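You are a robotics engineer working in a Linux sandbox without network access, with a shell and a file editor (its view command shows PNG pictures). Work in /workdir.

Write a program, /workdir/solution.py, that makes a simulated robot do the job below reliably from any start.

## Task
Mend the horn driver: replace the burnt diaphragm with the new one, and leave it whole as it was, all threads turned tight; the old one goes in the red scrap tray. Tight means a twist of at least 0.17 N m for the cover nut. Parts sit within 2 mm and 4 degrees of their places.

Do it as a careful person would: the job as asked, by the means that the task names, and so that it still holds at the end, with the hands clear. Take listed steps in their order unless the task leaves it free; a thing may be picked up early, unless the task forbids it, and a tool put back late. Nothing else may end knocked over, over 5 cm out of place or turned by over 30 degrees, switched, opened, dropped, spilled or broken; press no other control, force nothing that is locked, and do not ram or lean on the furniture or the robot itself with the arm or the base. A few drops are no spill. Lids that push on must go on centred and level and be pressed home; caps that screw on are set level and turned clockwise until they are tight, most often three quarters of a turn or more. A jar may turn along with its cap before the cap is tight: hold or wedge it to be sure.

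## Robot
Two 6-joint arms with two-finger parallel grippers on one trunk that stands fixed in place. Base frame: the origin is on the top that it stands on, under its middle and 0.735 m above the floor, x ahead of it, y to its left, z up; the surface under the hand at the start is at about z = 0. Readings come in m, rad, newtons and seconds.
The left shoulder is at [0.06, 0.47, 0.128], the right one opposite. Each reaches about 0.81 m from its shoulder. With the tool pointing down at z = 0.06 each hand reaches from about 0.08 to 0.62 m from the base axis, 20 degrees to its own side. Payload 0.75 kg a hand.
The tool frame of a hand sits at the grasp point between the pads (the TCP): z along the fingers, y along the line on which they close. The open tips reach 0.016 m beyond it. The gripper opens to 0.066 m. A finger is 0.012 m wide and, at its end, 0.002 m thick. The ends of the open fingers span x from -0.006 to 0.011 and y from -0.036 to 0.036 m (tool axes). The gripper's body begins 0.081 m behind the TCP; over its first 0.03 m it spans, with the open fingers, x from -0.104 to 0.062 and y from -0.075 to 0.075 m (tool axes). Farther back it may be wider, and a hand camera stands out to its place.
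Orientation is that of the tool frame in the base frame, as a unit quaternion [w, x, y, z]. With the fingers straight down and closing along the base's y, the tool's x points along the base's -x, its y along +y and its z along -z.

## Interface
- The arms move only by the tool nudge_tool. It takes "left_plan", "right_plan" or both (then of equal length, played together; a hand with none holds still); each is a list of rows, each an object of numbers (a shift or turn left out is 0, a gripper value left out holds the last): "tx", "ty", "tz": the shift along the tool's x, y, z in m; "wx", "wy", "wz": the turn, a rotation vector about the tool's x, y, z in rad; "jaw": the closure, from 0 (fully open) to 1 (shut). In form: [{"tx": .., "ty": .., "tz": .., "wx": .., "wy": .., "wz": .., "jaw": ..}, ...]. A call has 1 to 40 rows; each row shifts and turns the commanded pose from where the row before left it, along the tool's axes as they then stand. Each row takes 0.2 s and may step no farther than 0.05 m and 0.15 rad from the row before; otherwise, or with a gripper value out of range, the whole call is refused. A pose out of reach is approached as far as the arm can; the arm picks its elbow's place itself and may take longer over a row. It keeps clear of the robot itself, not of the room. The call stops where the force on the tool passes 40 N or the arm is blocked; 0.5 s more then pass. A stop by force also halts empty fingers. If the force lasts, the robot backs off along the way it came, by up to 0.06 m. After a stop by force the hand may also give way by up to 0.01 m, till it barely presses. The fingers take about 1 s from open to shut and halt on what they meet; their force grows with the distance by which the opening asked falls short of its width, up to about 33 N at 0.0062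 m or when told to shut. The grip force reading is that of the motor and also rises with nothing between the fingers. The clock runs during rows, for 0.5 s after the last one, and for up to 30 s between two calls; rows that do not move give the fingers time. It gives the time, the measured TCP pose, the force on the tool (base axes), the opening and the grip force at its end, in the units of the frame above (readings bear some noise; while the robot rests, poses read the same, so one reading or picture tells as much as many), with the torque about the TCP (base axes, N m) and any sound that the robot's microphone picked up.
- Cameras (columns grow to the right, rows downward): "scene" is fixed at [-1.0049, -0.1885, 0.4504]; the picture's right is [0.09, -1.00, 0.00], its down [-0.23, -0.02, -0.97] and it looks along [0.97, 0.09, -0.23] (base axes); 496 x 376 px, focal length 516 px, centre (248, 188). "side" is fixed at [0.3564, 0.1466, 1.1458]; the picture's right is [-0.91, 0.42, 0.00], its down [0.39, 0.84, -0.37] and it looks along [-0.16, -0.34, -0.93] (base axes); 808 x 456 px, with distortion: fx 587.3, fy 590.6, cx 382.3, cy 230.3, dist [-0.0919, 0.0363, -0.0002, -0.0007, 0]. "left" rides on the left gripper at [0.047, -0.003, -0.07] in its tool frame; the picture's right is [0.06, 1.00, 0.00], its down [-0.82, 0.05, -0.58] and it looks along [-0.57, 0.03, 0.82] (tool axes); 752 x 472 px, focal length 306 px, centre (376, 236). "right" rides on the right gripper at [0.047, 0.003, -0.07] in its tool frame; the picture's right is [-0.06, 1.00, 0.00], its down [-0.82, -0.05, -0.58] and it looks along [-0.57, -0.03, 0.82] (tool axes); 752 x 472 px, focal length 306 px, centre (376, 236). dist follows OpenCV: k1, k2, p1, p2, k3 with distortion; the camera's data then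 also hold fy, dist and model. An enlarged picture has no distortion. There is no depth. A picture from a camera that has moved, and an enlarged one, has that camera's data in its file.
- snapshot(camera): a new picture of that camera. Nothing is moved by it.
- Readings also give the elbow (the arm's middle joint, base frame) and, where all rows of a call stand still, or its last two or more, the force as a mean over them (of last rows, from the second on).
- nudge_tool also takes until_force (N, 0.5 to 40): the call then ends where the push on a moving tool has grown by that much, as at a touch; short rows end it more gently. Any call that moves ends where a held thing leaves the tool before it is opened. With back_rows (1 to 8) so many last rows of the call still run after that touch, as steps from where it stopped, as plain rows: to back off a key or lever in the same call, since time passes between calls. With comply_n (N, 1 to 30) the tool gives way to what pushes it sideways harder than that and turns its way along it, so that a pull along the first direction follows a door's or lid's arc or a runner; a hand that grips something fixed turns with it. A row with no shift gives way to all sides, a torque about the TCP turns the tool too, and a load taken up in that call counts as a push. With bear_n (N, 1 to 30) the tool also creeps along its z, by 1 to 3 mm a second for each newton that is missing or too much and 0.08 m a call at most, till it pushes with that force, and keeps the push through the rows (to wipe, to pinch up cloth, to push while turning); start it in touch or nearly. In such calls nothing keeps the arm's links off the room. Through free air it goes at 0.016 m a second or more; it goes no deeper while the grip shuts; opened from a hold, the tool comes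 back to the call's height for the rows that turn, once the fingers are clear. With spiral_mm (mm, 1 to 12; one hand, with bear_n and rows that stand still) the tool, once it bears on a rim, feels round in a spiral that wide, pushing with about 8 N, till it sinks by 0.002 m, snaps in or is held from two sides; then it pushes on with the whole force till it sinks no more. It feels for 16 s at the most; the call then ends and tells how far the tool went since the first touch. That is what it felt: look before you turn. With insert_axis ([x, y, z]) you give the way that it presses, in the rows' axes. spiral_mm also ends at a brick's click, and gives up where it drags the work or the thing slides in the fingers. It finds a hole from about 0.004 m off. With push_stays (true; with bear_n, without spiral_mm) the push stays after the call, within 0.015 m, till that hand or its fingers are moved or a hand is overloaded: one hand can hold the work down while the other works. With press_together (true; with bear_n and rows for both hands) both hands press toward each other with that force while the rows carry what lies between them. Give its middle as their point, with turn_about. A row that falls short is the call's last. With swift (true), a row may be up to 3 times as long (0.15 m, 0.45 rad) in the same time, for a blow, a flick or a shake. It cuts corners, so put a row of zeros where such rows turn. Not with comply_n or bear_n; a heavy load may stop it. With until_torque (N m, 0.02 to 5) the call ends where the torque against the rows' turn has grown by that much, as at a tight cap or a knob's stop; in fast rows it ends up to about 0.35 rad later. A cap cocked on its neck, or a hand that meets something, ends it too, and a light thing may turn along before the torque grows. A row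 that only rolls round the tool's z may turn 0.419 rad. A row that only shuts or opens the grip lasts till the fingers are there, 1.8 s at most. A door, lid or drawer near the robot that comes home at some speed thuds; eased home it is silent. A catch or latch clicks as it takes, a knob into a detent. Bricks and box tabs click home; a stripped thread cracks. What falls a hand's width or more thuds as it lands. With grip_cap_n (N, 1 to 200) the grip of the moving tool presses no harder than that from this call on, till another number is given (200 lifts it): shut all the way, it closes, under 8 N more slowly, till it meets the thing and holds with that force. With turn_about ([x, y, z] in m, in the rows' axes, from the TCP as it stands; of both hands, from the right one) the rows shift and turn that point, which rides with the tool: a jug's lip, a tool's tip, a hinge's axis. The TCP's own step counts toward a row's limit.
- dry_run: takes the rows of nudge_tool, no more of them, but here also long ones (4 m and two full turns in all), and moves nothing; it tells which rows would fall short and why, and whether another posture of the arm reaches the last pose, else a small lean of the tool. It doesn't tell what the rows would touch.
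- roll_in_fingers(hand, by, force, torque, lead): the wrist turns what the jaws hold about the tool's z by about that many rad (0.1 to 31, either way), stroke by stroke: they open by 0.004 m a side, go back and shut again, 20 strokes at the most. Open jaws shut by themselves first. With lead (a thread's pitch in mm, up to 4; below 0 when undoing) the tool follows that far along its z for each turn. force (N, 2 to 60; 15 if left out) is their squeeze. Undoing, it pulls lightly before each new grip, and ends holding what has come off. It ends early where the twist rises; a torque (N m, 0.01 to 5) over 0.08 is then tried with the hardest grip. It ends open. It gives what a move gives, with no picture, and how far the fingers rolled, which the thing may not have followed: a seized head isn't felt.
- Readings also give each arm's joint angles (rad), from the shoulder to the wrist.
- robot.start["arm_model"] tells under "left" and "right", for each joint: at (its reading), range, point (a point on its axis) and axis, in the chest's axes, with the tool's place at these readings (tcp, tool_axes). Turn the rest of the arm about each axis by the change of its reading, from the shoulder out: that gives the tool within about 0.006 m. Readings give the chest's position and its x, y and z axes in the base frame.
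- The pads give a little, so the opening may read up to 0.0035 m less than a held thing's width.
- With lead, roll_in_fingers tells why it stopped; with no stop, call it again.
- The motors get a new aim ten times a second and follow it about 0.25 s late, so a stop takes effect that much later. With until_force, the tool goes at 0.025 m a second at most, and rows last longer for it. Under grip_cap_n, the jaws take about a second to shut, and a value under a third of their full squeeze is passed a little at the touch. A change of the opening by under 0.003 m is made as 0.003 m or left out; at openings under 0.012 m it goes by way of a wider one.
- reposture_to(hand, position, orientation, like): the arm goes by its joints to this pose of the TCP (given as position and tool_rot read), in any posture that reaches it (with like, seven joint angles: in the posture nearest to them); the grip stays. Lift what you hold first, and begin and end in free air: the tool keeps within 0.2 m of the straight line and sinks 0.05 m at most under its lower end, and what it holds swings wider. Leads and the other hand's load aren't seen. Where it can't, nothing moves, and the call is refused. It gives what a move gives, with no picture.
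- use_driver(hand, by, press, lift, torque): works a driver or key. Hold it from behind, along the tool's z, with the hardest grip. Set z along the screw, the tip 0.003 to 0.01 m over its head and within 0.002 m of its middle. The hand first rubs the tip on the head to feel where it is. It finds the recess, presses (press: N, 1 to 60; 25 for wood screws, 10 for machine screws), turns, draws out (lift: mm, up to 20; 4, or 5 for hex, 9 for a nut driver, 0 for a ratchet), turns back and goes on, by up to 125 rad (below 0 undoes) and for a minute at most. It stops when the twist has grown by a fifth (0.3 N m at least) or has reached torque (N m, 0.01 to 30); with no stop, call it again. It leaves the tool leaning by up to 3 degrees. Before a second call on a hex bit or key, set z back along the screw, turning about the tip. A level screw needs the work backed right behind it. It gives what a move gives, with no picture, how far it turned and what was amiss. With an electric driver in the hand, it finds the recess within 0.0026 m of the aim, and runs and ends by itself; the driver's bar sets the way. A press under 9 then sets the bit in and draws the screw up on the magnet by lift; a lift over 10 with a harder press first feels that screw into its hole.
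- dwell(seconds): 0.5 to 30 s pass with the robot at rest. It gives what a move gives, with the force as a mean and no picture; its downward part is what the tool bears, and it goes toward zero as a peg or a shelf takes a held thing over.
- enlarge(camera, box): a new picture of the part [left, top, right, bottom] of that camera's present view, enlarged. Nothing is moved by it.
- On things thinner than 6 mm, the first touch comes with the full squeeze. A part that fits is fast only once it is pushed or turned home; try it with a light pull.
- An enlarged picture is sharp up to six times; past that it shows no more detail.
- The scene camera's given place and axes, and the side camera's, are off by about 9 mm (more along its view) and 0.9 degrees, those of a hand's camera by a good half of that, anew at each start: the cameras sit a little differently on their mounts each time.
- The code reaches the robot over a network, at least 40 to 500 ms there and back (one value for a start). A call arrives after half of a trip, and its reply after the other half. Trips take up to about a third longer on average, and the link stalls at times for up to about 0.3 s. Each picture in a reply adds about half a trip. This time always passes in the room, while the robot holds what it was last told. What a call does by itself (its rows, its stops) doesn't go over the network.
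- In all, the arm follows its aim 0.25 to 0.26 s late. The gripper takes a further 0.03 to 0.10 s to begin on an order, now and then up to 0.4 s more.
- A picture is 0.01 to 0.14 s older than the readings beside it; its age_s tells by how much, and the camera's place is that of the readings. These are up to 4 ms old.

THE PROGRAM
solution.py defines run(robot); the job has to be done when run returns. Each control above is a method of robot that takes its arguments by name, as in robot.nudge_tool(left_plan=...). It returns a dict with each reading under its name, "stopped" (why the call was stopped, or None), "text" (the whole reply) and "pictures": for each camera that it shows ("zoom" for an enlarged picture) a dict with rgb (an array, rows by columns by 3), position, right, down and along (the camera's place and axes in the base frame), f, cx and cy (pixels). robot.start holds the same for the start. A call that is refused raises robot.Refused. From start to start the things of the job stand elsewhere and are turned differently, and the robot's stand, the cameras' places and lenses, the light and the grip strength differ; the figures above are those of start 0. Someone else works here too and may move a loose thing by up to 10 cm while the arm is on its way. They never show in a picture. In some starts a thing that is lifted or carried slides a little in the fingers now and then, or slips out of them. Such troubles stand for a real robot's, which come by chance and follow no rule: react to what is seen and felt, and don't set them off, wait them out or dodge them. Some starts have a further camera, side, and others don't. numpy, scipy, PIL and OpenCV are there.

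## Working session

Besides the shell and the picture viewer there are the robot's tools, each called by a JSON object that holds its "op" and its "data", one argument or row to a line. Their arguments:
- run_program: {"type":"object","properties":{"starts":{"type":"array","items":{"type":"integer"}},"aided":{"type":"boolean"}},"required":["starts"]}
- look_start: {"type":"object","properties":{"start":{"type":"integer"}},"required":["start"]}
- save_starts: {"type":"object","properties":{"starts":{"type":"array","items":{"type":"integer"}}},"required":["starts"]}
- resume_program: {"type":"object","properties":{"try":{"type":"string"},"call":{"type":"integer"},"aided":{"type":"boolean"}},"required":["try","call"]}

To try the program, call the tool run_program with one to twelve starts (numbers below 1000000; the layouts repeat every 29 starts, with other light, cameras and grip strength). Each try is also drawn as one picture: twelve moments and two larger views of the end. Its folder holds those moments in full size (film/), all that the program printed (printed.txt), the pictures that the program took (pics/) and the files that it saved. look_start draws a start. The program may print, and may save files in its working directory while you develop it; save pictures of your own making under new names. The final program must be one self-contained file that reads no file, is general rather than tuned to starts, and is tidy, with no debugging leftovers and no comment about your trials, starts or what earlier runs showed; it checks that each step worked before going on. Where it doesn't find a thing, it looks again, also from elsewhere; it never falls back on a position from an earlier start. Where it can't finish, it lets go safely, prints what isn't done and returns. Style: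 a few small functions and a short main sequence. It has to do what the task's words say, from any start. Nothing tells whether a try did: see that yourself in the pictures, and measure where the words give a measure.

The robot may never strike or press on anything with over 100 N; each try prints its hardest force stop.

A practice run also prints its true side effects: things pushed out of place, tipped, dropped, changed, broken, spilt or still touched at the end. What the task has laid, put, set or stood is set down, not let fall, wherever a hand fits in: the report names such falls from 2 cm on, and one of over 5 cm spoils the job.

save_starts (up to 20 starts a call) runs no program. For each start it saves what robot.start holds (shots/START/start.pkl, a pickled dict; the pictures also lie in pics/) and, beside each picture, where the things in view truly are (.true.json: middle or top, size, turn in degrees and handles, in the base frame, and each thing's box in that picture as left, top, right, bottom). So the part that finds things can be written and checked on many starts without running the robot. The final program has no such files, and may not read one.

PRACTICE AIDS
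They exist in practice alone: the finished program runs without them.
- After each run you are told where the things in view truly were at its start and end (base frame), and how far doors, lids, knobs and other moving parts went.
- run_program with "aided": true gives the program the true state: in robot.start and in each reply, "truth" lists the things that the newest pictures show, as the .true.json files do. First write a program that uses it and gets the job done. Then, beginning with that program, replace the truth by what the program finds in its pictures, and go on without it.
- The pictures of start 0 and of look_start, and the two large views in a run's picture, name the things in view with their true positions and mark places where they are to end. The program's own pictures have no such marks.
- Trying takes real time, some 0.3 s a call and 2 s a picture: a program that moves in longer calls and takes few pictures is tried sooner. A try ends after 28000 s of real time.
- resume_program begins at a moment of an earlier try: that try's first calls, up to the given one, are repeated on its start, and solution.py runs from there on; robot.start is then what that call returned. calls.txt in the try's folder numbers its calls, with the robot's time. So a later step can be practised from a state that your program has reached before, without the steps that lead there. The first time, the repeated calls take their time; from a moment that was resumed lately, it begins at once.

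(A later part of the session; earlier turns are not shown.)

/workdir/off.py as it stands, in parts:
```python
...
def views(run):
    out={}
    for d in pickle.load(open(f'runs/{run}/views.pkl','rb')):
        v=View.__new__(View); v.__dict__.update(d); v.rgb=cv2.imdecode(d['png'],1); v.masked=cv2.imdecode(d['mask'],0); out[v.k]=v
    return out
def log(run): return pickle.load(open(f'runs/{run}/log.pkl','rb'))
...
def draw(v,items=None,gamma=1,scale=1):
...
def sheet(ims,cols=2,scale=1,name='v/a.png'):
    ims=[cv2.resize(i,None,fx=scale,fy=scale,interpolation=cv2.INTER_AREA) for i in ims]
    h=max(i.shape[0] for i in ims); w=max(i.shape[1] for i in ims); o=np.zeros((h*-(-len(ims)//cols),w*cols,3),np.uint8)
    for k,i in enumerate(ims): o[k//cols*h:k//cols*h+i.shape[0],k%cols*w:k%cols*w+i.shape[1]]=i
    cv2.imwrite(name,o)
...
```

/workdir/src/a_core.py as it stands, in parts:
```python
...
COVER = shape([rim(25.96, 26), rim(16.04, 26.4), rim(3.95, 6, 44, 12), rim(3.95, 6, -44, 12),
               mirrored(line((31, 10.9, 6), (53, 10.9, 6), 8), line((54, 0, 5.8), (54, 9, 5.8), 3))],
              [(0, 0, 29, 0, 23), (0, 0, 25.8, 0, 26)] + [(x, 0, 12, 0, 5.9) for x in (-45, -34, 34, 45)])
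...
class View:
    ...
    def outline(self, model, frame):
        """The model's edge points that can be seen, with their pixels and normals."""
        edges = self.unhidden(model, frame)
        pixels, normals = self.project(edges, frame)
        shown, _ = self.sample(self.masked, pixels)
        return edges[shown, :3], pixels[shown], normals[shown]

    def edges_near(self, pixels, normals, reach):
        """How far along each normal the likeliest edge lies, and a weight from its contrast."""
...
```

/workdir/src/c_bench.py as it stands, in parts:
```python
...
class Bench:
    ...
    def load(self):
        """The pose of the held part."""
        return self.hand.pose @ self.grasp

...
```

```bash
cd /workdir && sed -n '96,139p' runs/021_start52/trace.txt | cut -c1-170; echo; sed -n '93,129p' runs/021_start63/trace.txt | cut -c1-170
```

```text
===== 3 take off the cover real 624 cpu 45
142 travel  t 434.2 [141.8  -84.36 125.34] yaw 134 F [1.7, 8.0, 1.1] gap 0.0658 err [ -0.3  -14.66  -1.06] mm [-1.12 -1.66  1.64] deg
    143 sees COVER 15 0.58 [ 0.06  0.3  -0.09] mm [ 0.54  0.15 -0.  ] deg at [141.13 -85.05  59.91]
    145 sightings COVER 6 0.56 [ -3.63   4.52 -12.84] mm [-0.27 -0.78  1.75] deg at [141.63 -85.78  61.16]
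    145 sightings COVER 6 0.14 [ 6.99 -6.49  3.59] mm [-3.34  4.35  0.2 ] deg at [-77.75  78.2    3.59]
149 travel  t 442.9 [ 190.24 -135.75  180.66] yaw 134 F [0.0, -0.3, 2.2] gap 0.0658 err [  0.04 -13.85  -0.64] mm [-0.81 -1.88  1.6 ] deg
    150 sightings COVER 6 0.59 [ -3.27   4.2  -12.34] mm [-0.29 -0.35  1.99] deg at [141.84 -86.42  61.66]
152 travel  t 448.2 [209.74 -69.32 176.66] yaw -166 F [1.6, 3.5, -1.4] gap 0.0658 err [ -0.66 -16.02  -3.04] mm [-1.34 -1.95  1.16] deg
    153 sightings COVER 6 0.54 [-5.48 -0.02 -8.9 ] mm [ 0.7  -2.97  1.89] deg at [146.41 -84.38  65.1 ]
    153 sightings COVER 6 0.25 [ 1.83 -1.08 -2.26] mm [-3.47 -6.29  2.44] deg at [ 236.21 -232.93   -2.26]
    153 sightings COVER 6 0.26 [ 6.44 -6.36 -3.91] mm [-4.55  7.22  1.18] deg at [ 88.32 -98.22  -0.51]
    153 sightings COVER 6 0.22 [-0.21  2.33  3.24] mm [ 1.82 -2.12  2.51] deg at [ 254.17 -274.53    3.24]
156 travel  t 465.8 [ 92.92 -34.98 180.16] yaw -46 F [-0.3, -7.5, -2.2] gap 0.0658 err [  0.02 -14.98  -1.74] mm [-1.39 -1.72  1.26] deg
    157 sightings COVER 6 0.67 [  7.88  -7.77 -14.67] mm [-1.82 -2.29  1.83] deg at [142.56 -86.86  59.33]
    157 sightings COVER 6 0.18 [-6.18 14.53  6.97] mm [0.83 1.86 0.1 ] deg at [ 311.   -269.57    6.97]
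    157 sightings COVER 6 0.22 [-0.    5.81  1.48] mm [ 0.27 -3.01 -0.32] deg at [ 342.18 -250.78    1.48]
    157 sightings COVER 6 0.2 [-5.75  9.11  8.6 ] mm [2.94 4.32 4.07] deg at [ 221.43 -179.98    8.6 ]
159 travel  t 481.7 [  72.96 -101.16  180.2 ] yaw 14 F [0.2, -3.4, -1.5] gap 0.0658 err [  2.66 -13.26  -0.8 ] mm [-0.35 -1.95  0.79] deg
    160 sightings COVER 6 0.65 [ 3.42  1.76 -9.35] mm [0.6  1.96 2.44] deg at [136.72 -85.74  64.65]
    160 sightings COVER 6 0.27 [ 6.08 -1.11 -4.21] mm [3.81 3.03 3.69] deg at [ 276.88 -201.11   -4.21]
    160 sightings COVER 6 0.17 [ 6.54 -2.37 -9.57] mm [-1.42  4.16  1.82] deg at [ 254.84 -169.88   -9.57]
    160 sightings COVER 6 0.24 [-7.18 -1.96 -1.1 ] mm [ 2.45 -6.8  -2.86] deg at [191.12 -76.96   2.3 ]
160 find cover t 481.7 [  71.51 -100.65  179.02] yaw 14 F [0.2, -3.4, -1.5] gap 0.0658 err [  1.21 -12.75  -1.98] mm [-0.54 -2.29  1.12] deg
161 travel  t 487.8 [136.21 -84.75 141.42] yaw -46 F [-0.2, 0.2, 2.7] gap 0.0658 err [  1.21 -12.75  -1.98] mm [-0.54 -2.29  1.12] deg
    162 sees COVER 15 0.61 [  3.79   1.6  -12.73] mm [ 2.08  0.33 -1.13] deg at [140.51 -84.14  61.27]
    164 sees COVER 5 0.72 [ 0.61 -1.28 -1.29] mm [-2.29 -0.63  0.36] deg at [141.12 -85.41  59.98]
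    166 sees COVER 4 0.71 [ 0.09  0.08 -0.12] mm [ 0.18 -0.08 -0.13] deg at [141.2  -85.33  59.86]
166 reach_for cover t 493.7 [141.28 -85.12  86.13] yaw -46 F [0.2, 2.6, 2.1] gap 0.0658 err [  0.48 -13.82  -1.77] mm [-1.   -1.94  1.45] deg
167 grip cover t 496.1 [141.88 -85.42  85.33] yaw -46 F [-0.3, -1.3, 4.0] gap 0.057 err [  0.48 -13.82  -1.77] mm [-1.   -1.94  1.45] deg
    169 check_grasp COVER 4 0.74 [ 0.64  0.01 -0.5 ] mm [ 0.06  0.19 -0.28] deg at [141.52 -84.87  77.36]
    169 check_grasp COVER 12 0.17 [ 7.83 -7.84 -1.18] mm [-0.9 -1.  -1. ] deg at [148.72 -92.72  76.68]
    169 check_grasp COVER 12 0.26 [ 5.72 -6.3  -0.59] mm [ 0.25  1.26 -1.36] deg at [146.6  -91.18  77.27]
    169 check_grasp COVER 12 0.74 [ 1.16 -0.68 -1.  ] mm [ 4.86  4.92 -0.23] deg at [142.04 -85.56  76.86]
    169 check_grasp COVER 12 0.74 [ 0.64  0.01 -0.5 ] mm [ 0.06  0.19 -0.28] deg at [141.52 -84.87  77.36]
    169 check_grasp COVER 12 0.78 [ 0.54  0.   -0.43] mm [-5.83 -5.14 -0.17] deg at [141.43 -84.88  77.43]
    169 check_grasp COVER 12 0.33 [-1.5   1.3   0.52] mm [-6.99 -3.95  0.18] deg at [139.38 -83.58  78.38]
    169 check_grasp COVER 12 0.26 [-1.83  1.75  0.51] mm [-1.64 -1.37  0.19] deg at [139.06 -83.13  78.37]
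172 travel  t 508.0 [  98.49 -301.3    55.59] yaw -46 F [0.0, 0.3, 2.0] gap 0.057 err [  0.29 -13.6   -1.01] mm [-1.15 -2.07  1.54] deg
    175 check_grasp COVER 4 0.8 [0.19 0.15 0.01] mm [ 0.38 -0.42 -0.16] deg at [  99.52 -299.38    8.9 ]
177 release  t 514.8 [  98.89 -302.1    22.69] yaw -46 F [-0.2, 1.4, 1.2] gap 0.066 err [  0.29 -13.6   -1.01] mm [-1.15 -2.07  1.54] deg
    179 sees COVER 6 0.81 [-0.96 -0.06  1.13] mm [-0.08  0.09  0.48] deg at [  97.43 -301.98    0.52]
179 set_down  t 516.9 [  97.99 -303.6    61.69] yaw -47 F [-0.4, 0.1, -4.1] gap 0.066 err [  0.29 -13.6   -1.01] mm [-1.15 -2.07  1.54] deg
CHECKPOINT 3 179
===== 4 scrap the burnt diaphragm real 797 cpu 75

===== 3 take off the cover real 633 cpu 46
144 travel  t 441.8 [ 216.49 -146.68  128.37] yaw 136 F [3.1, 6.9, 0.7] gap 0.0659 err [0.39 2.22 0.67] mm [ 1.39  0.25 -1.28] deg
    145 sees COVER 15 0.56 [0.39 0.2  0.05] mm [ 0.46 -0.74  0.33] deg at [ 218.69 -146.04   60.05]
    147 sightings COVER 6 0.58 [ -5.01   5.08 -13.46] mm [-0.38 -0.15 -2.19] deg at [ 218.61 -146.67   60.54]
149 travel  t 447.7 [ 268.89 -195.53  181.82] yaw 136 F [3.9, 4.0, 1.8] gap 0.0659 err [-0.11  1.07  1.62] mm [ 1.44  0.75 -1.26] deg
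    150 sightings COVER 6 0.61 [ -7.64   7.62 -13.38] mm [-0.25  0.17 -2.  ] deg at [ 218.53 -146.61   60.62]
    150 sightings COVER 6 0.24 [ 9.91 -5.29  0.7 ] mm [ 7.85 -1.1  -4.8 ] deg at [ 191.08 -107.02    4.1 ]
151 travel  t 451.7 [ 286.58 -128.67  180.55] yaw -164 F [-3.0, -5.1, -1.7] gap 0.0659 err [0.78 1.73 0.05] mm [ 1.69  0.31 -1.12] deg
    152 sightings COVER 6 0.54 [-6.04 -1.39 -8.38] mm [-0.04 -2.41 -0.77] deg at [ 223.5  -145.62   65.62]
    152 sightings COVER 6 0.21 [1.89 2.61 5.59] mm [-0.85 -0.13  3.14] deg at [ 311.44 -291.62    5.59]
    152 sightings COVER 6 0.18 [-3.77 -2.92 -4.52] mm [3.32 3.03 0.71] deg at [ 328.28 -272.15   -4.52]
    152 sightings COVER 6 0.17 [ 0.37 -3.99 -2.66] mm [-0.7  -0.56 -0.18] deg at [ 329.92 -330.72   -2.66]
153 travel  t 465.0 [168.28 -97.62 181.05] yaw -44 F [2.6, 6.7, 1.6] gap 0.0659 err [-0.32  3.28  0.55] mm [ 1.22  0.41 -0.72] deg
    154 sightings COVER 6 0.74 [  7.12  -8.76 -15.43] mm [-2.2  -2.78 -2.21] deg at [ 220.12 -148.12   58.57]
    154 sightings COVER 6 0.29 [-6.26  5.55  8.48] mm [3.39 4.66 0.65] deg at [ 396.73 -333.81    8.48]
    154 sightings COVER 6 0.18 [ 0.97  0.04 -1.59] mm [ 4.12 -0.45 -0.33] deg at [ 431.46 -316.83   -1.59]
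    154 sightings COVER 6 0.18 [-6.17  8.07 11.51] mm [-0.25  2.16 -1.15] deg at [ 331.82 -263.79   11.51]
155 travel  t 480.5 [ 150.49 -163.9   182.08] yaw 16 F [2.6, 6.0, 2.2] gap 0.0659 err [-1.51  0.3   1.08] mm [ 1.78  0.46 -1.33] deg
    156 sightings COVER 6 0.65 [ 3.75  0.2  -8.56] mm [0.41 2.19 4.29] deg at [ 213.32 -146.97   65.44]
    156 sightings COVER 6 0.29 [ 5.08 -0.99 -2.96] mm [-0.19 -0.4  -0.09] deg at [ 362.15 -245.66   -2.96]
    156 sightings COVER 6 0.19 [ 4.67  0.56 -8.06] mm [2.63 4.18 0.92] deg at [ 331.74 -226.6    -8.06]
    156 sightings COVER 6 0.16 [ 1.91 -0.7  -2.27] mm [-0.85  1.77 -3.8 ] deg at [ 393.98 -277.86   -2.27]
156 find cover t 480.5 [ 150.87 -164.13  181.14] yaw 16 F [2.6, 6.0, 2.2] gap 0.0659 err [-1.13  0.07  0.14] mm [ 1.74  0.4  -1.24] deg
158 travel  t 487.8 [ 213.37 -146.93  139.64] yaw -44 F [-2.8, -5.4, -2.2] gap 0.0659 err [-1.13  0.07  0.14] mm [ 1.74  0.4  -1.24] deg
    159 sees COVER 15 0.7 [  4.92   1.13 -13.49] mm [ 0.82 -0.21 -0.73] deg at [ 218.23 -145.84   60.51]
    161 sees COVER 5 0.73 [ 0.26 -0.54 -0.63] mm [-1.18 -0.34  0.51] deg at [ 218.49 -146.38   59.88]
    164 sees COVER 4 0.61 [-0.34  0.37  0.19] mm [0.28 0.4  0.01] deg at [ 218.15 -146.01   60.07]
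166 reach_for cover t 497.2 [ 218.25 -145.36   86.05] yaw -44 F [0.5, 1.4, -1.1] gap 0.0659 err [-0.45  2.44  0.75] mm [ 1.34  0.29 -1.46] deg
167 grip cover t 498.8 [ 218.25 -145.46   86.05] yaw -44 F [1.0, 1.7, -0.4] gap 0.0571 err [-0.45  2.44  0.75] mm [ 1.34  0.29 -1.46] deg
    169 check_grasp COVER 4 0.78 [ 0.07  0.36 -0.13] mm [-0.11  0.2  -0.24] deg at [ 218.99 -145.73   78.53]
172 travel  t 507.4 [  44.38 -199.88   54.52] yaw -44 F [0.0, 1.5, 2.2] gap 0.0571 err [-0.52  2.52  1.12] mm [ 1.2   0.1  -1.44] deg
    174 check_grasp COVER 4 0.8 [ 0.16  0.24 -0.01] mm [ 0.55 -0.41  0.16] deg at [  44.36 -201.14    7.4 ]
176 release  t 512.5 [  45.38 -202.38   21.52] yaw -44 F [-0.3, -0.5, 1.6] gap 0.0659 err [-0.52  2.52  1.12] mm [ 1.2   0.1  -1.44] deg
    178 sees COVER 6 0.82 [0.54 0.52 0.38] mm [ 0.42 -0.37  0.29] deg at [  45.84 -201.54    0.08]
178 set_down  t 514.3 [  45.58 -201.98   60.32] yaw -45 F [-0.3, -0.1, -5.0] gap 0.0659 err [-0.52  2.52  1.12] mm [ 1.2   0.1  -1.44] deg
CHECKPOINT 3 178
===== 4 scrap the burnt diaphragm real 785 cpu 73
```

```bash
cd /workdir && sed -n '149,199p' runs/021_start41/trace.txt | cut -c1-170; echo; sed -n '126,165p' runs/021_start31/trace.txt | cut -c1-170
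```

```text
===== 6 put the cover on real 726 cpu 29
224 travel  t 516.0 [ -26.13 -218.78   65.19] yaw -45 F [0.1, 0.1, 3.6] gap 0.0657 err [0.27 0.42 0.89] mm [ 2.41 -0.96  3.28] deg
    225 sees COVER 15 0.08 [14.73  5.56  6.03] mm [ -0.07  -0.17 -27.14] deg at [ -11.23 -214.15    5.17]
    227 sightings COVER 6 0.94 [ 0.26 -0.75  0.27] mm [-0.2  -1.07  2.56] deg at [  -9.41 -170.18    0.27]
    227 sightings COVER 6 0.14 [-0.12  0.   -0.34] mm [ 1.04  0.36 -0.07] deg at [ 277.7  -304.42   -0.34]
229 travel  t 522.6 [ -75.13 -169.88  178.69] yaw -45 F [1.7, -4.7, -1.7] gap 0.0657 err [0.27 0.42 0.89] mm [ 2.41 -0.96  3.28] deg
    230 sightings COVER 6 0.86 [ 1.78 -0.36 -0.82] mm [-1.03  0.5   1.71] deg at [ -15.05 -168.32   -0.82]
230 find cover t 522.6 [ -78.24 -166.98  179.65] yaw -45 F [1.7, -4.7, -1.7] gap 0.0657 err [-2.84  3.32  1.85] mm [2.59 0.93 3.2 ] deg
232 travel  t 528.2 [ -13.54 -166.88   65.55] yaw -46 F [0.2, 1.5, 2.6] gap 0.0657 err [-2.84  3.32  1.85] mm [2.59 0.93 3.2 ] deg
    233 sees COVER 15 0.85 [-0.21  1.37  1.19] mm [-0.02  0.48  0.43] deg at [ -15.26 -166.95    1.19]
    235 sees COVER 5 0.85 [ 0.36  0.15 -0.12] mm [-0.13  0.28 -0.18] deg at [ -14.91 -166.8     1.07]
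    238 sees COVER 4 0.86 [ 0.64 -0.04  0.06] mm [ 0.32 -0.56  0.5 ] deg at [ -14.27 -166.84    1.13]
239 reach_for cover t 536.1 [ -14.54 -166.68   27.05] yaw -47 F [0.9, -2.3, 0.4] gap 0.0657 err [-2.84  3.32  1.85] mm [2.59 0.93 3.2 ] deg
240 grip cover t 538.1 [ -14.14 -166.48   27.15] yaw -47 F [0.3, -2.4, 1.8] gap 0.057 err [-2.84  3.32  1.85] mm [2.59 0.93 3.2 ] deg
    242 check_grasp COVER 4 0.88 [ 0.49  0.16 -0.2 ] mm [ 0.   -0.26 -0.07] deg at [ -13.77 -167.23   18.94]
245 travel  t 546.1 [148.46 -80.48 115.05] yaw -46 F [-0.2, 0.9, 1.7] gap 0.057 err [-2.84  3.32  1.85] mm [2.59 0.93 3.2 ] deg
    246 check_grasp COVER 4 0.83 [-0.17 -0.13 -0.01] mm [-0.33  0.43 -0.33] deg at [148.56 -81.05  88.83]
    248 check_grasp COVER 4 0.84 [-0.01  0.04  0.04] mm [ 0.08 -0.01 -0.02] deg at [151.25 -79.75  78.83]
      sink [ 0.89  2.67 19.91] mm [ 2.35 -0.78 -0.06] deg [0.8, 6.6, -0.6] [  3.   -12.    10.    -2.1   -5.     3.49]
    250 check_grasp COVER 4 0.84 [ 0.01 -0.05 -0.05] mm [-0.08  0.04  0.03] deg at [150.43 -79.9   79.77]
      sink [-0.17  1.9  19.93] mm [ 1.95 -0.77  0.41] deg [0.3, 3.4, -1.2] [-0.09  1.96 -2.74 -0.26  5.    1.56]
    252 check_grasp COVER 4 0.85 [-0.03  0.05  0.06] mm [ 0.06  0.01 -0.02] deg at [149.87 -81.65  79.89]
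      sink [-0.72  0.14 19.98] mm [ 1.38 -0.91 -0.  ] deg [0.7, 2.6, -1.2] [ 0.3   0.61 -0.21 -3.34  1.86  1.28]
    254 check_grasp COVER 4 0.85 [ 0.01 -0.01 -0.01] mm [-0.01 -0.02  0.  ] deg at [149.49 -81.76  79.88]
      sink [-0.85 -0.07 20.01] mm [ 1.27 -1.09  0.12] deg [-0.1, 2.7, -1.4] [-0.14  1.04 -0.95 -4.    0.17  2.26]
    256 check_grasp COVER 4 0.85 [-0.    0.03  0.01] mm [ 0.03 -0.01  0.  ] deg at [149.19 -83.44  76.82]
      sink [-1.23 -1.71 16.7 ] mm [ 0.52 -1.05  0.15] deg [-0.4, -2.0, -0.7] [ 0.54 12.   -1.86 -4.   -5.    6.  ]
    258 check_grasp COVER 4 0.85 [-0.01  0.01  0.01] mm [ 0.02  0.01 -0.01] deg at [149.1  -82.6   76.42]
      sink [-1.12 -0.82 16.67] mm [ 0.62 -1.19  0.2 ] deg [0.3, 3.4, -1.4] [-0.78 -0.52 -0.74 -4.   -5.    5.1 ]
    260 check_grasp COVER 4 0.86 [ 0.02 -0.02 -0.03] mm [-0.02 -0.    0.  ] deg at [149.68 -81.95  76.44]
      sink [-0.71 -0.38 16.52] mm [ 0.73 -1.42  0.32] deg [1.2, 2.1, -0.2] [-0.7   0.28 -0.73 -2.33 -2.63  6.  ]
    262 check_grasp COVER 4 0.86 [-0.01  0.01  0.02] mm [ 0.  0. -0.] deg at [149.58 -82.15  76.45]
      sink [-0.74 -0.43 16.54] mm [ 0.71 -1.44  0.26] deg [1.8, 2.9, -1.0] [ 0.07  0.43 -0.42 -3.87 -3.97  6.  ]
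    264 check_grasp COVER 4 0.85 [ 0.   -0.01 -0.  ] mm [-0.01  0.    0.01] deg at [149.84 -82.27  76.25]
      sink [-0.45 -0.54 16.49] mm [ 0.68 -1.49 -0.2 ] deg [-0.1, 1.2, -0.2] [ 1.02 -1.23  1.27 -4.   -5.    1.84]
    266 check_grasp COVER 4 0.85 [-0.    0.03  0.02] mm [ 0.03 -0.02  0.01] deg at [150.12 -82.27  76.53]
      sink [-0.34 -0.53 16.54] mm [ 0.76 -1.62  0.06] deg [-0.3, 0.2, -1.5] [-0.66  1.24 -1.47  0.18 -2.86 -1.95]
    268 check_grasp COVER 4 0.83 [ 0.01 -0.05 -0.07] mm [-0.07  0.03 -0.01] deg at [150.2  -80.82  73.38]
      sink [-0.13  0.78 13.49] mm [ 0.89 -1.54  0.12] deg [-0.5, 0.3, 1.9] [-0.47 12.   -1.42 -1.09  2.97  2.29]
    270 check_grasp COVER 4 0.8 [-0.02  0.04  0.05] mm [0.04 0.01 0.  ] deg at [149.71 -81.93  70.04]
      sink [-0.32 -0.13  9.75] mm [ 0.42 -1.32  0.04] deg [0.3, -0.3, 1.5] [-0.43 12.   -1.3  -2.34  0.6   2.11]
    272 check_grasp COVER 4 0.75 [ 0.02  0.08 -0.  ] mm [ 0.15 -0.06  0.18] deg at [150.25 -81.51  62.85]
      sink [-0.26 -0.19  3.06] mm [ 0.09 -1.17  0.11] deg [-0.5, -4.0, 0.1] [ 0.57  4.62 -0.84 -2.25  1.58  2.26]
    274 check_grasp COVER 4 0.76 [ 0.35 -0.3  -0.35] mm [-0.15 -0.34  0.21] deg at [150.57 -81.52  59.92]
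      sink [ 0.23  0.28 -0.07] mm [-0.1  -1.47  0.46] deg [0.3, -2.5, 6.8] [ 0.32 12.    0.02 -2.01 -1.14  6.  ]
274 lower_onto  t 572.5 [149.33 -80.92  86.36] yaw -46 F [0.3, -2.5, 6.8] gap 0.057 err [-0.37  0.48  0.36] mm [ 2.24 -0.91  3.37] deg
275 release  t 574.2 [148.73 -81.12  83.76] yaw -46 F [-0.1, -4.1, 0.2] gap 0.066 err [-0.37  0.48  0.36] mm [ 2.24 -0.91  3.37] deg
    277 sees COVER 6 0.81 [-0.19 -0.07 -0.27] mm [-0.24  0.76 -0.05] deg at [150.34 -81.48  59.57]
277 install  t 576.1 [149.01 -81.   105.42] yaw -46 F [0.6, 0.6, -4.5] gap 0.066 err [0.01 0.4  0.52] mm [ 2.37 -0.84  3.36] deg
CHECKPOINT 6 277
===== 7 tighten the first nut real 859 cpu 37

===== 4 scrap the burnt diaphragm real 672 cpu 49
172 travel  t 446.2 [148.99 -68.49 118.12] yaw 136 F [-0.5, 1.4, 2.4] gap 0.062 err [ 2.99 -0.49 -0.78] mm [-0.17  4.   -1.51] deg
    173 sees DIAPHRAGM 15 0.89 [-0.16  0.32 -0.52] mm [ 0.73  0.08 -0.  ] deg at [150.21 -69.33  52.48]
    175 sees DIAPHRAGM 5 0.96 [ 0.03 -0.17  0.3 ] mm [-0.33 -0.21 -0.  ] deg at [150.25 -69.5   52.77]
    180 sees DIAPHRAGM 4 0.93 [-0.02 -0.02  0.11] mm [-0.16  0.13  0.  ] deg at [150.23 -69.52  52.88]
182 reach_for burnt diaphragm t 455.8 [150.42 -70.01  80.1 ] yaw 136 F [-0.7, -4.5, 0.9] gap 0.062 err [ 3.82 -0.31 -0.6 ] mm [-0.31  3.9  -1.59] deg
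183 grip burnt diaphragm t 457.5 [150.72 -70.51  79.9 ] yaw 136 F [-0.5, -6.1, 0.5] gap 0.048 err [ 3.82 -0.31 -0.6 ] mm [-0.31  3.9  -1.59] deg
    185 check_grasp DIAPHRAGM 4 0.92 [ 0.01 -0.63  0.2 ] mm [-0.2   0.07  0.  ] deg at [150.53 -70.95  71.58]
189 travel  t 466.6 [ 303.58 -227.78   97.22] yaw 46 F [0.0, 0.6, 2.8] gap 0.048 err [ 3.28 -0.18 -0.38] mm [-0.39  3.98 -1.45] deg
    190 check_grasp DIAPHRAGM 4 0.88 [-0.   -0.03 -0.02] mm [ 0.07  0.04 -0.  ] deg at [ 303.84 -227.4    70.38]
    190 sees TRAY 15 0.57 [ -1.7  -11.14  -0.13] mm [ 0.82 -0.79  0.65] deg at [ 300.8  -239.12   -0.13]
    190 sightings TRAY 6 0.83 [-1.29 -1.48  0.42] mm [-0.41  0.31 -0.62] deg at [ 298.61 -241.85    0.42]
    190 sightings TRAY 6 0.29 [-2.36  2.45 -1.61] mm [ 0.48 -0.19  1.9 ] deg at [ 277.54 -215.42   -1.61]
    190 sightings TRAY 6 0.11 [-2.9   3.   -0.44] mm [0.06 0.07 0.08] deg at [ 319.5  -267.37   -0.44]
193 travel  t 471.6 [ 253.98 -278.08  181.02] yaw 46 F [-0.9, -1.4, -0.5] gap 0.048 err [ 3.28 -0.18 -0.38] mm [-0.39  3.98 -1.45] deg
    194 sight_driver BODY 4 0.26 [-7.57  0.23 -0.47] mm [-0.02 -0.13  0.04] deg at [142.8  -69.42  -0.47]
    194 sightings TRAY 6 0.66 [ 2.71  0.32 -3.02] mm [-0.98  0.32 -2.18] deg at [ 295.76 -233.08   -3.02]
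    194 sightings TRAY 6 0.32 [0.71 0.3  2.02] mm [ 0.28 -2.32  1.7 ] deg at [ 318.77 -203.1     2.02]
    194 sightings TRAY 6 0.28 [ 6.15 -5.32  4.  ] mm [ 1.7  -1.62 -1.91] deg at [ 294.21 -198.72    4.  ]
    194 sightings TRAY 6 0.2 [-2.18  3.54  4.89] mm [ 1.07 -0.64  2.74] deg at [ 323.38 -229.86    4.89]
196 travel  t 479.2 [ 321.1  -294.88  178.44] yaw 106 F [-4.3, -2.0, -2.3] gap 0.048 err [ 1.6   7.02 -1.06] mm [ 3.16  3.18 -0.75] deg
    197 sightings TRAY 6 0.57 [3.83 2.49 3.57] mm [ 1.71 -0.98 -2.19] deg at [ 299.62 -227.72    3.57]
    197 sightings TRAY 6 0.32 [-0.04  0.66 -1.85] mm [ 2.3  -2.23 -1.54] deg at [ 310.75 -194.54   -1.85]
    197 sightings TRAY 6 0.42 [-4.7   1.16 -0.44] mm [-4.59 -1.52  0.61] deg at [ 268.59 -176.55   -0.44]
    197 sightings TRAY 6 0.59 [-7.4   6.91  1.14] mm [-1.98 -2.27 -2.1 ] deg at [ 318.39 -233.29    1.14]
199 travel  t 485.6 [ 370.51 -245.19  180.02] yaw 166 F [-4.4, -3.6, -1.8] gap 0.048 err [ 4.21 10.61 -1.18] mm [ 3.14  3.5  -0.89] deg
    200 sightings TRAY 6 0.45 [-0.78  1.15 -1.41] mm [1.4  1.09 1.61] deg at [ 300.5  -226.42   -1.41]
    200 sightings TRAY 6 0.44 [ 1.58 -1.02  2.2 ] mm [ 1.02  1.28 -1.52] deg at [ 265.36 -191.09    2.2 ]
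    200 sightings TRAY 6 0.31 [-2.77  2.08 -1.6 ] mm [0.35 1.03 0.52] deg at [ 321.01 -248.     -1.6 ]
    200 sightings TRAY 6 0.27 [ 4.05  6.39 -3.2 ] mm [-0.38 -1.95 -1.89] deg at [ 277.82 -233.68   -3.2 ]
200 find scrap tray t 485.6 [ 368.77 -249.19  178.39] yaw 166 F [-4.4, -3.6, -1.8] gap 0.048 err [ 2.47  6.61 -2.81] mm [ 3.49  3.23 -0.82] deg
203 travel  t 493.9 [ 296.37 -232.29   97.39] yaw 46 F [0.2, -0.2, 1.3] gap 0.048 err [ 2.47  6.61 -2.81] mm [ 3.49  3.23 -0.82] deg
    204 check_grasp DIAPHRAGM 4 0.9 [ 0.07  0.06 -0.09] mm [ 0.06 -0.02  0.  ] deg at [ 296.87 -231.81   70.46]
    204 sees TRAY 15 0.96 [ 4.24  7.35 -3.57] mm [ 1.04 -0.06  1.17] deg at [ 300.   -225.73   -3.57]
    206 check_grasp DIAPHRAGM 4 0.92 [ 0.06  0.03 -0.1 ] mm [ 0.02 -0.17 -0.  ] deg at [ 301.58 -225.95    9.46]
208 release  t 500.0 [ 301.07 -225.99   25.79] yaw 46 F [0.8, 1.0, 1.9] gap 0.062 err [ 2.47  6.61 -2.81] mm [ 3.49  3.23 -0.82] deg
    210 sees DIAPHRAGM 6 0.93 [ 0.93  0.12 -0.49] mm [0.95 0.19 0.01] deg at [ 303.08 -224.9     0.77]
210 set_down  t 501.8 [ 303.57 -225.79   65.09] yaw 46 F [0.0, 1.1, -3.7] gap 0.062 err [ 2.47  6.61 -2.81] mm [ 3.49  3.23 -0.82] deg
CHECKPOINT 4 210
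===== 5 fit the new diaphragm real 801 cpu 61
```

```bash
cd /workdir && cat > /tmp/a.py <<'E'
exec(open('off.py').read())
ims=[]
for run,k in (('021_start52',143),('021_start63',145),('021_start107',None),('021_start85',None)):
    V=views(run)
    if k is None: k=[kk for kk,v in V.items() if any(n=='COVER' and w=='sees' for n,f,m,w in v.fits)][0]
    v=V[k]; im=draw(v,[],scale=2)
    for n,f,m,w in v.fits:
        if n!='COVER': continue
        fr=v.camera@f
        p,px,nr=v.outline(COVER,fr); d,wt=v.edges_near(px,nr,1)
        ok=(abs(d)<0.8)&(wt>0)
        for a,o in zip(np.round((px+.5)*2-.5).astype(int),ok): cv2.circle(im,tuple(map(int,a)),1,(0,255,0) if o else (0,0,255),-1)
        print(run,k,m)
    ims.append(im[200:850,350:1150])
sheet(ims,2)
E
python3 /tmp/a.py
```

```text
021_start52 143 0.5822784810126582
021_start63 145 0.5578231292517006
021_start107 176 0.675
021_start85 132 0.7597402597402597
```

View /workdir/v/a.png

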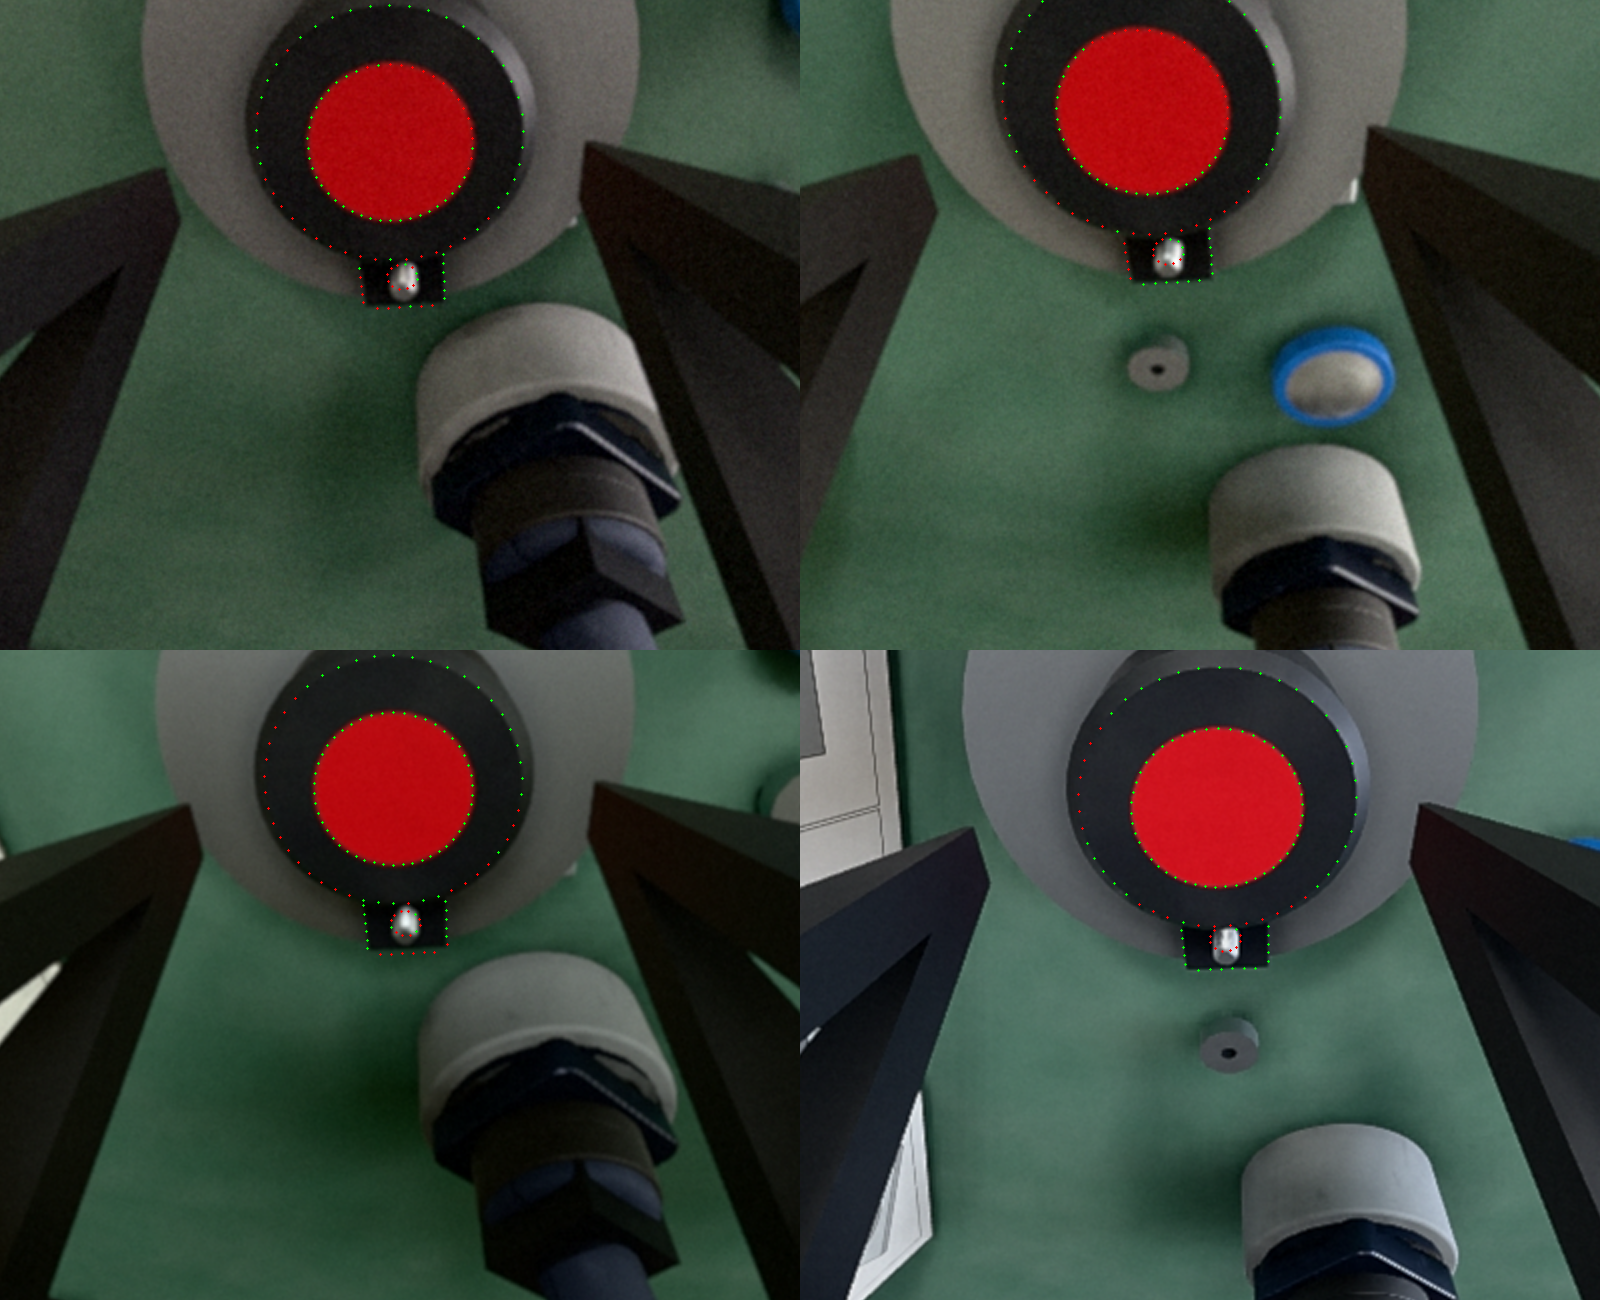

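```bash
cd /workdir && cat > /tmp/a.py <<'E'
exec(open('off.py').read())
import os
for run in sorted(os.listdir('runs')):
    if run<'012' or not os.path.exists(f'runs/{run}/log.pkl'): continue
    try: L=log(run)
    except Exception as e: continue
    gk=0
    for k,(n,kw,r) in enumerate(L):
        if n=='nudge_tool':
            if any('jaw' in x for x in kw.get('right_plan',[])): gk=k
            if r['stopped'] and 'left the tool' in r['stopped']:
                print(run,k,r['stopped'][:18],'of',len(kw['right_plan']),'since grip',round(r['time_s']-L[gk][2]['time_s'],1),'from',L[gk][2]['right_position'],'before',L[k-1][2]['right_position'],'to',r['right_position'],'gap',L[gk][2]['right_finger_gap'],r['right_finger_gap'])
                bef=[x[2]['truth'] for x in L[:k] if x[2].get('truth')][-1:]
                aft=[x[2]['truth'] for x in L[k:] if x[2].get('truth')][:2]
                for T in bef+aft:
                    print('     ',[(t['name'],t.get('centre'),t.get('tilt')) for t in T if any(w in t['name'] for w in ('nut','cover','dia'))])
E
python3 /tmp/a.py | cut -c1-330; python3 - <<'E'
import pickle
L=pickle.load(open('/workdir/runs/021_start74/log.pkl','rb'))
for t in L[133][2].get('truth') or L[132][2].get('truth'): print(t)
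E
```

```text
012_start5 61 stopped in row 2 ( of 2 since grip 83.3 from [0.0416, -0.2577, 0.0368] before [0.1727, -0.1145, 0.0905] to [0.1708, -0.1148, 0.0906] gap 0.0237 0.0
      [('back cover', [0.216, -0.145, 0.073], 0), ('cover nut', [0.185, -0.114, 0.078], 0), ('cover nut', [0.071, -0.284, 0.007], 0), ('burnt diaphragm', [0.367, -0.309, 0.015], 0)]
      [('back cover', [0.216, -0.145, 0.073], 0), ('cover nut', [0.185, -0.114, 0.078], 0), ('cover nut', [0.071, -0.284, 0.007], 0), ('burnt diaphragm', [0.367, -0.309, 0.015], 0)]
      [('back cover', [0.216, -0.145, 0.073], 0), ('cover nut', [0.185, -0.114, 0.078], 0), ('cover nut', [0.071, -0.284, 0.007], 0), ('burnt diaphragm', [0.367, -0.309, 0.015], 0)]
{'name': 'new diaphragm', 'centre': [0.095, -0.182, 0.011], 'size': [0.05, 0.05, 0.022], 'yaw': 78.0, 'tilt': 0, 'foot_top_z': [0.0, 0.023]}
{'name': 'back cover', 'centre': [0.145, -0.074, 0.073], 'size': [0.108, 0.058, 0.026], 'yaw': -45.0, 'tilt': 0, 'foot_top_z': [0.06, 0.086]}
{'name': 'cover nut', 'centre': [0.016, -0.137, 0.007], 'size': [0.025, 0.025, 0.013], 'yaw': 19.0, 'tilt': 0, 'foot_top_z': [0.0, 0.013]}
{'name': 'cover nut', 'centre': [0.167, -0.258, 0.007], 'size': [0.025, 0.025, 0.013], 'yaw': 2.0, 'tilt': 180, 'foot_top_z': [0.0, 0.013]}
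{'name': 'red scrap tray', 'top': [0.293, -0.237, 0.004], 'size': [0.128, 0.108], 'yaw': -45.0}
{'name': 'red scrap tray', 'centre': [0.293, -0.237, 0.015], 'size': [0.14, 0.12, 0.03], 'yaw': -45.0, 'tilt': 0, 'foot_top_z': [0.0, 0.03]}
{'name': 'leaflet', 'centre': [0.352, 0.025, 0.133], 'size': [0.42, 0.193, 0.265], 'yaw': -38.0, 'tilt': 0, 'foot_top_z': [0.0, 0.265]}Traceback (most recent call last):
  File "/tmp/a.py", line 12, in <module>
    print(run,k,r['stopped'][:18],'of',len(kw['right_plan']),'since grip',round(r['time_s']-L[gk][2]['time_s'],1),'from',L[gk][2]['right_position'],'before',L[k-1][2]['right_position'],'to',r['right_position'],'gap',L[gk][2]['right_finger_gap'],r['right_finger_gap'])
                                                                                                                                                             ~~~~~~~~~^^^^^^^^^^^^^^^^^^
KeyError: 'right_position'
```

```bash
cd /workdir && sed -i "s/L\[k-1\]\[2\]\['right_position'\]/[x[2]['right_position'] for x in L[:k] if 'right_position' in x[2]][-1]/" /tmp/a.py && python3 /tmp/a.py | cut -c1-300; ls runs; tail -5 runs/017_start4/trace.txt | cut -c1-200; grep -c . runs/020_*/trace.txt; grep -h '  !' runs/02[0]*/trace.txt runs/01[5-9]*/trace.txt | cut -c1-150
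```

```text
012_start5 61 stopped in row 2 ( of 2 since grip 83.3 from [0.0416, -0.2577, 0.0368] before [0.1727, -0.1145, 0.0905] to [0.1708, -0.1148, 0.0906] gap 0.0237 0.0
      [('back cover', [0.216, -0.145, 0.073], 0), ('cover nut', [0.185, -0.114, 0.078], 0), ('cover nut', [0.071, -0.284, 0.007], 0), ('burnt diaphragm', [0.367, -0.309, 0.015], 0)]
      [('back cover', [0.216, -0.145, 0.073], 0), ('cover nut', [0.185, -0.114, 0.078], 0), ('cover nut', [0.071, -0.284, 0.007], 0), ('burnt diaphragm', [0.367, -0.309, 0.015], 0)]
      [('back cover', [0.216, -0.145, 0.073], 0), ('cover nut', [0.185, -0.114, 0.078], 0), ('cover nut', [0.071, -0.284, 0.007], 0), ('burnt diaphragm', [0.367, -0.309, 0.015], 0)]
017_start4 78 stopped in row 1 ( of 2 since grip 5.5 from [0.1196, -0.0487, 0.0901] before [0.1168, -0.0517, 0.1097] to [0.1167, -0.0514, 0.1108] gap 0.0222 0.0
      [('new diaphragm', [0.02, -0.187, 0.011], 0), ('back cover', [0.145, -0.074, 0.073], 0), ('cover nut', [0.109, -0.049, 0.079], 30), ('cover nut', [0.176, -0.105, 0.072], 0)]
      [('new diaphragm', [0.02, -0.187, 0.011], 0), ('back cover', [0.145, -0.074, 0.073], 0), ('cover nut', [-0.067, -0.119, 0.007], 0), ('cover nut', [0.176, -0.105, 0.072], 0)]
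      [('new diaphragm', [0.02, -0.187, 0.011], 0), ('back cover', [0.145, -0.074, 0.073], 0), ('cover nut', [-0.067, -0.119, 0.007], 0), ('cover nut', [0.176, -0.105, 0.072], 0)]
021_start107 71 stopped in row 4 ( of 4 since grip 4.9 from [0.1082, -0.0301, 0.0903] before [0.1076, -0.0304, 0.0901] to [0.108, -0.0292, 0.1118] gap 0.0238 0.0
      [('new diaphragm', [0.072, -0.187, 0.011], 0), ('back cover', [0.145, -0.074, 0.073], 0), ('cover nut', [0.114, -0.043, 0.078], 0), ('cover nut', [0.176, -0.105, 0.072], 0)]
      [('new diaphragm', [0.072, -0.187, 0.011], 0), ('back cover', [0.145, -0.074, 0.073], 0), ('cover nut', [0.114, -0.043, 0.078], 0), ('cover nut', [0.176, -0.105, 0.072], 0)]
      [('new diaphragm', [0.072, -0.187, 0.011], 0), ('back cover', [0.145, -0.074, 0.073], 0), ('cover nut', [0.114, -0.043, 0.078], 0), ('cover nut', [0.176, -0.105, 0.072], 0)]
021_start107 186 stopped in row 1 ( of 11 since grip 5.9 from [0.1415, -0.0626, 0.0828] before [0.1408, -0.0608, 0.1227] to [0.1399, -0.0604, 0.1242] gap 0.0571 0.024
      [('new diaphragm', [0.072, -0.187, 0.011], 0), ('back cover', [0.145, -0.078, 0.088], 7), ('cover nut', [0.021, -0.141, 0.007], 0), ('cover nut', [0.165, -0.213, 0.007], 0)]
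      [('new diaphragm', [0.072, -0.187, 0.011], 0), ('back cover', [0.136, -0.089, 0.082], 21), ('cover nut', [0.021, -0.141, 0.007], 0), ('cover nut', [0.165, -0.213, 0.007], 0)]
      [('new diaphragm', [0.072, -0.187, 0.011], 0), ('back cover', [0.136, -0.089, 0.082], 21), ('cover nut', [0.021, -0.141, 0.007], 0), ('cover nut', [0.165, -0.213, 0.007], 0)]
021_start74 130 stopped in row 6 ( of 6 since grip 10.9 from [0.1799, -0.103, 0.0937] before [0.1802, -0.0996, 0.1251] to [0.1676, -0.2088, 0.1274] gap 0.0238 0.0
      [('new diaphragm', [0.095, -0.182, 0.011], 0), ('back cover', [0.145, -0.074, 0.073], 0), ('cover nut', [0.016, -0.137, 0.007], 0), ('cover nut', [0.177, -0.101, 0.11], 1)]
      [('new diaphragm', [0.095, -0.182, 0.011], 0), ('back cover', [0.145, -0.074, 0.073], 0), ('cover nut', [0.016, -0.137, 0.007], 0), ('cover nut', [0.167, -0.258, 0.007], 180)]
      [('new diaphragm', [0.095, -0.182, 0.011], 0), ('back cover', [0.145, -0.074, 0.073], 0), ('cover nut', [0.016, -0.137, 0.007], 0), ('cover nut', [0.167, -0.258, 0.007], 180)]
021_start74 162 stopped in row 1 ( of 4 since grip 7.7 from [0.17, -0.2609, 0.0158] before [0.17, -0.2617, 0.0523] to [0.1703, -0.2614, 0.0529] gap 0.0224 0.0
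      [('new diaphragm', [0.095, -0.182, 0.011], 0), ('back cover', [0.145, -0.074, 0.073], 0), ('cover nut', [0.016, -0.137, 0.007], 0), ('cover nut', [0.166, -0.263, 0.042], 174)]
      [('new diaphragm', [0.095, -0.182, 0.011], 0), ('back cover', [0.145, -0.074, 0.073], 0), ('cover nut', [0.016, -0.137, 0.007], 0), ('cover nut', [0.185, -0.265, 0.007], 180)]
      [('new diaphragm', [0.095, -0.182, 0.011], 0), ('back cover', [0.145, -0.074, 0.073], 0), ('cover nut', [0.016, -0.137, 0.007], 0), ('cover nut', [0.185, -0.265, 0.007], 180)]
021_start74 330 stopped in row 5 ( of 5 since grip 5.8 from [0.02, -0.1353, 0.0201] before [0.0206, -0.1393, 0.0376] to [0.021, -0.1389, 0.1212] gap 0.0221 0.0
      [('new diaphragm', [0.095, -0.182, 0.011], 0), ('back cover', [0.145, -0.074, 0.073], 0), ('cover nut', [0.016, -0.137, 0.007], 0), ('cover nut', [0.166, -0.271, 0.014], 173)]
      [('new diaphragm', [0.145, -0.074, 0.064], 0), ('back cover', [0.145, -0.074, 0.073], 0), ('cover nut', [0.114, -0.043, 0.072], 0), ('cover nut', [0.167, -0.271, 0.007], 180), ('burnt diaphragm', [0.292, -0.238, 0.015], 0)]
      [('new diaphragm', [0.145, -0.074, 0.064], 0), ('back cover', [0.145, -0.074, 0.073], 0), ('cover nut', [0.114, -0.043, 0.072], 0), ('cover nut', [0.167, -0.27, 0.025], 180), ('burnt diaphragm', [0.292, -0.238, 0.015], 0)]
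003_start5
004_start5
005_start1
005_start10
005_start3
005_start6
006_start1
006_start2
006_start3
006_start4
007_start5
008_start5
009_start5
010_start5
011_start5
012_start5
013_start1
013_start2
013_start3
014_start0
014_start18
014_start26
014_start7
015_start0
015_start7
016_start0
016_start26
016_start7
017_start0
017_start1
017_start18
017_start2
017_start26
017_start3
017_start4
017_start7
018_start4
019_start4
020_start31
020_start41
020_start52
020_start63
020_start74
020_start85
021_start107
021_start31
021_start41
021_start52
021_start63
021_start74
021_start85
021_start96
    hand.check(hand.toward(holding(bench, raised(place, lead_in + 4 * MM), yaw), pace=2 * MM))
    ~~~~~~~~~~^^^^^^^^^^^^^^^^^^^^^^^^^^^^^^^^^^^^^^^^^^^^^^^^^^^^^^^^^^^^^^^^^^^^^^^^^^^^^^^^
  File "solution.py", line 458, in check
    raise Slipped("the part slipped out") if self.gap < 10 * MM else Trouble("the hand met something")
<run_path>.Trouble: the hand met something
runs/020_start31/trace.txt:38
runs/020_start41/trace.txt:38
runs/020_start52/trace.txt:39
runs/020_start63/trace.txt:54
runs/020_start74/trace.txt:38
runs/020_start85/trace.txt:38
  ! 359 stopped in row 11 (right hand): the force on the tool passed its limit at 47 N (the readings are from after the stop); the commanded pose is n
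  ! 361 None ['stops so far: 1, the hardest at 47 N'] [-0.7, 0.7, -4.4] 0.0549
  ! 78 stopped in row 1 (right hand): the held thing left the tool; the commanded pose is now the measured one ['stopped in row 1 (right hand): the he
  ! 322 stopped in row 7 (right hand): the force on the tool passed its limit at 41 N (the readings are from after the stop); the commanded pose is no
  ! 324 None ['stops so far: 1, the hardest at 41 N'] [-0.4, -5.0, 26.9] 0.0552
  ! 326 stopped in row 10 (right hand): the force on the tool passed its limit at 43 N (the readings are from after the stop); the commanded pose is n
```

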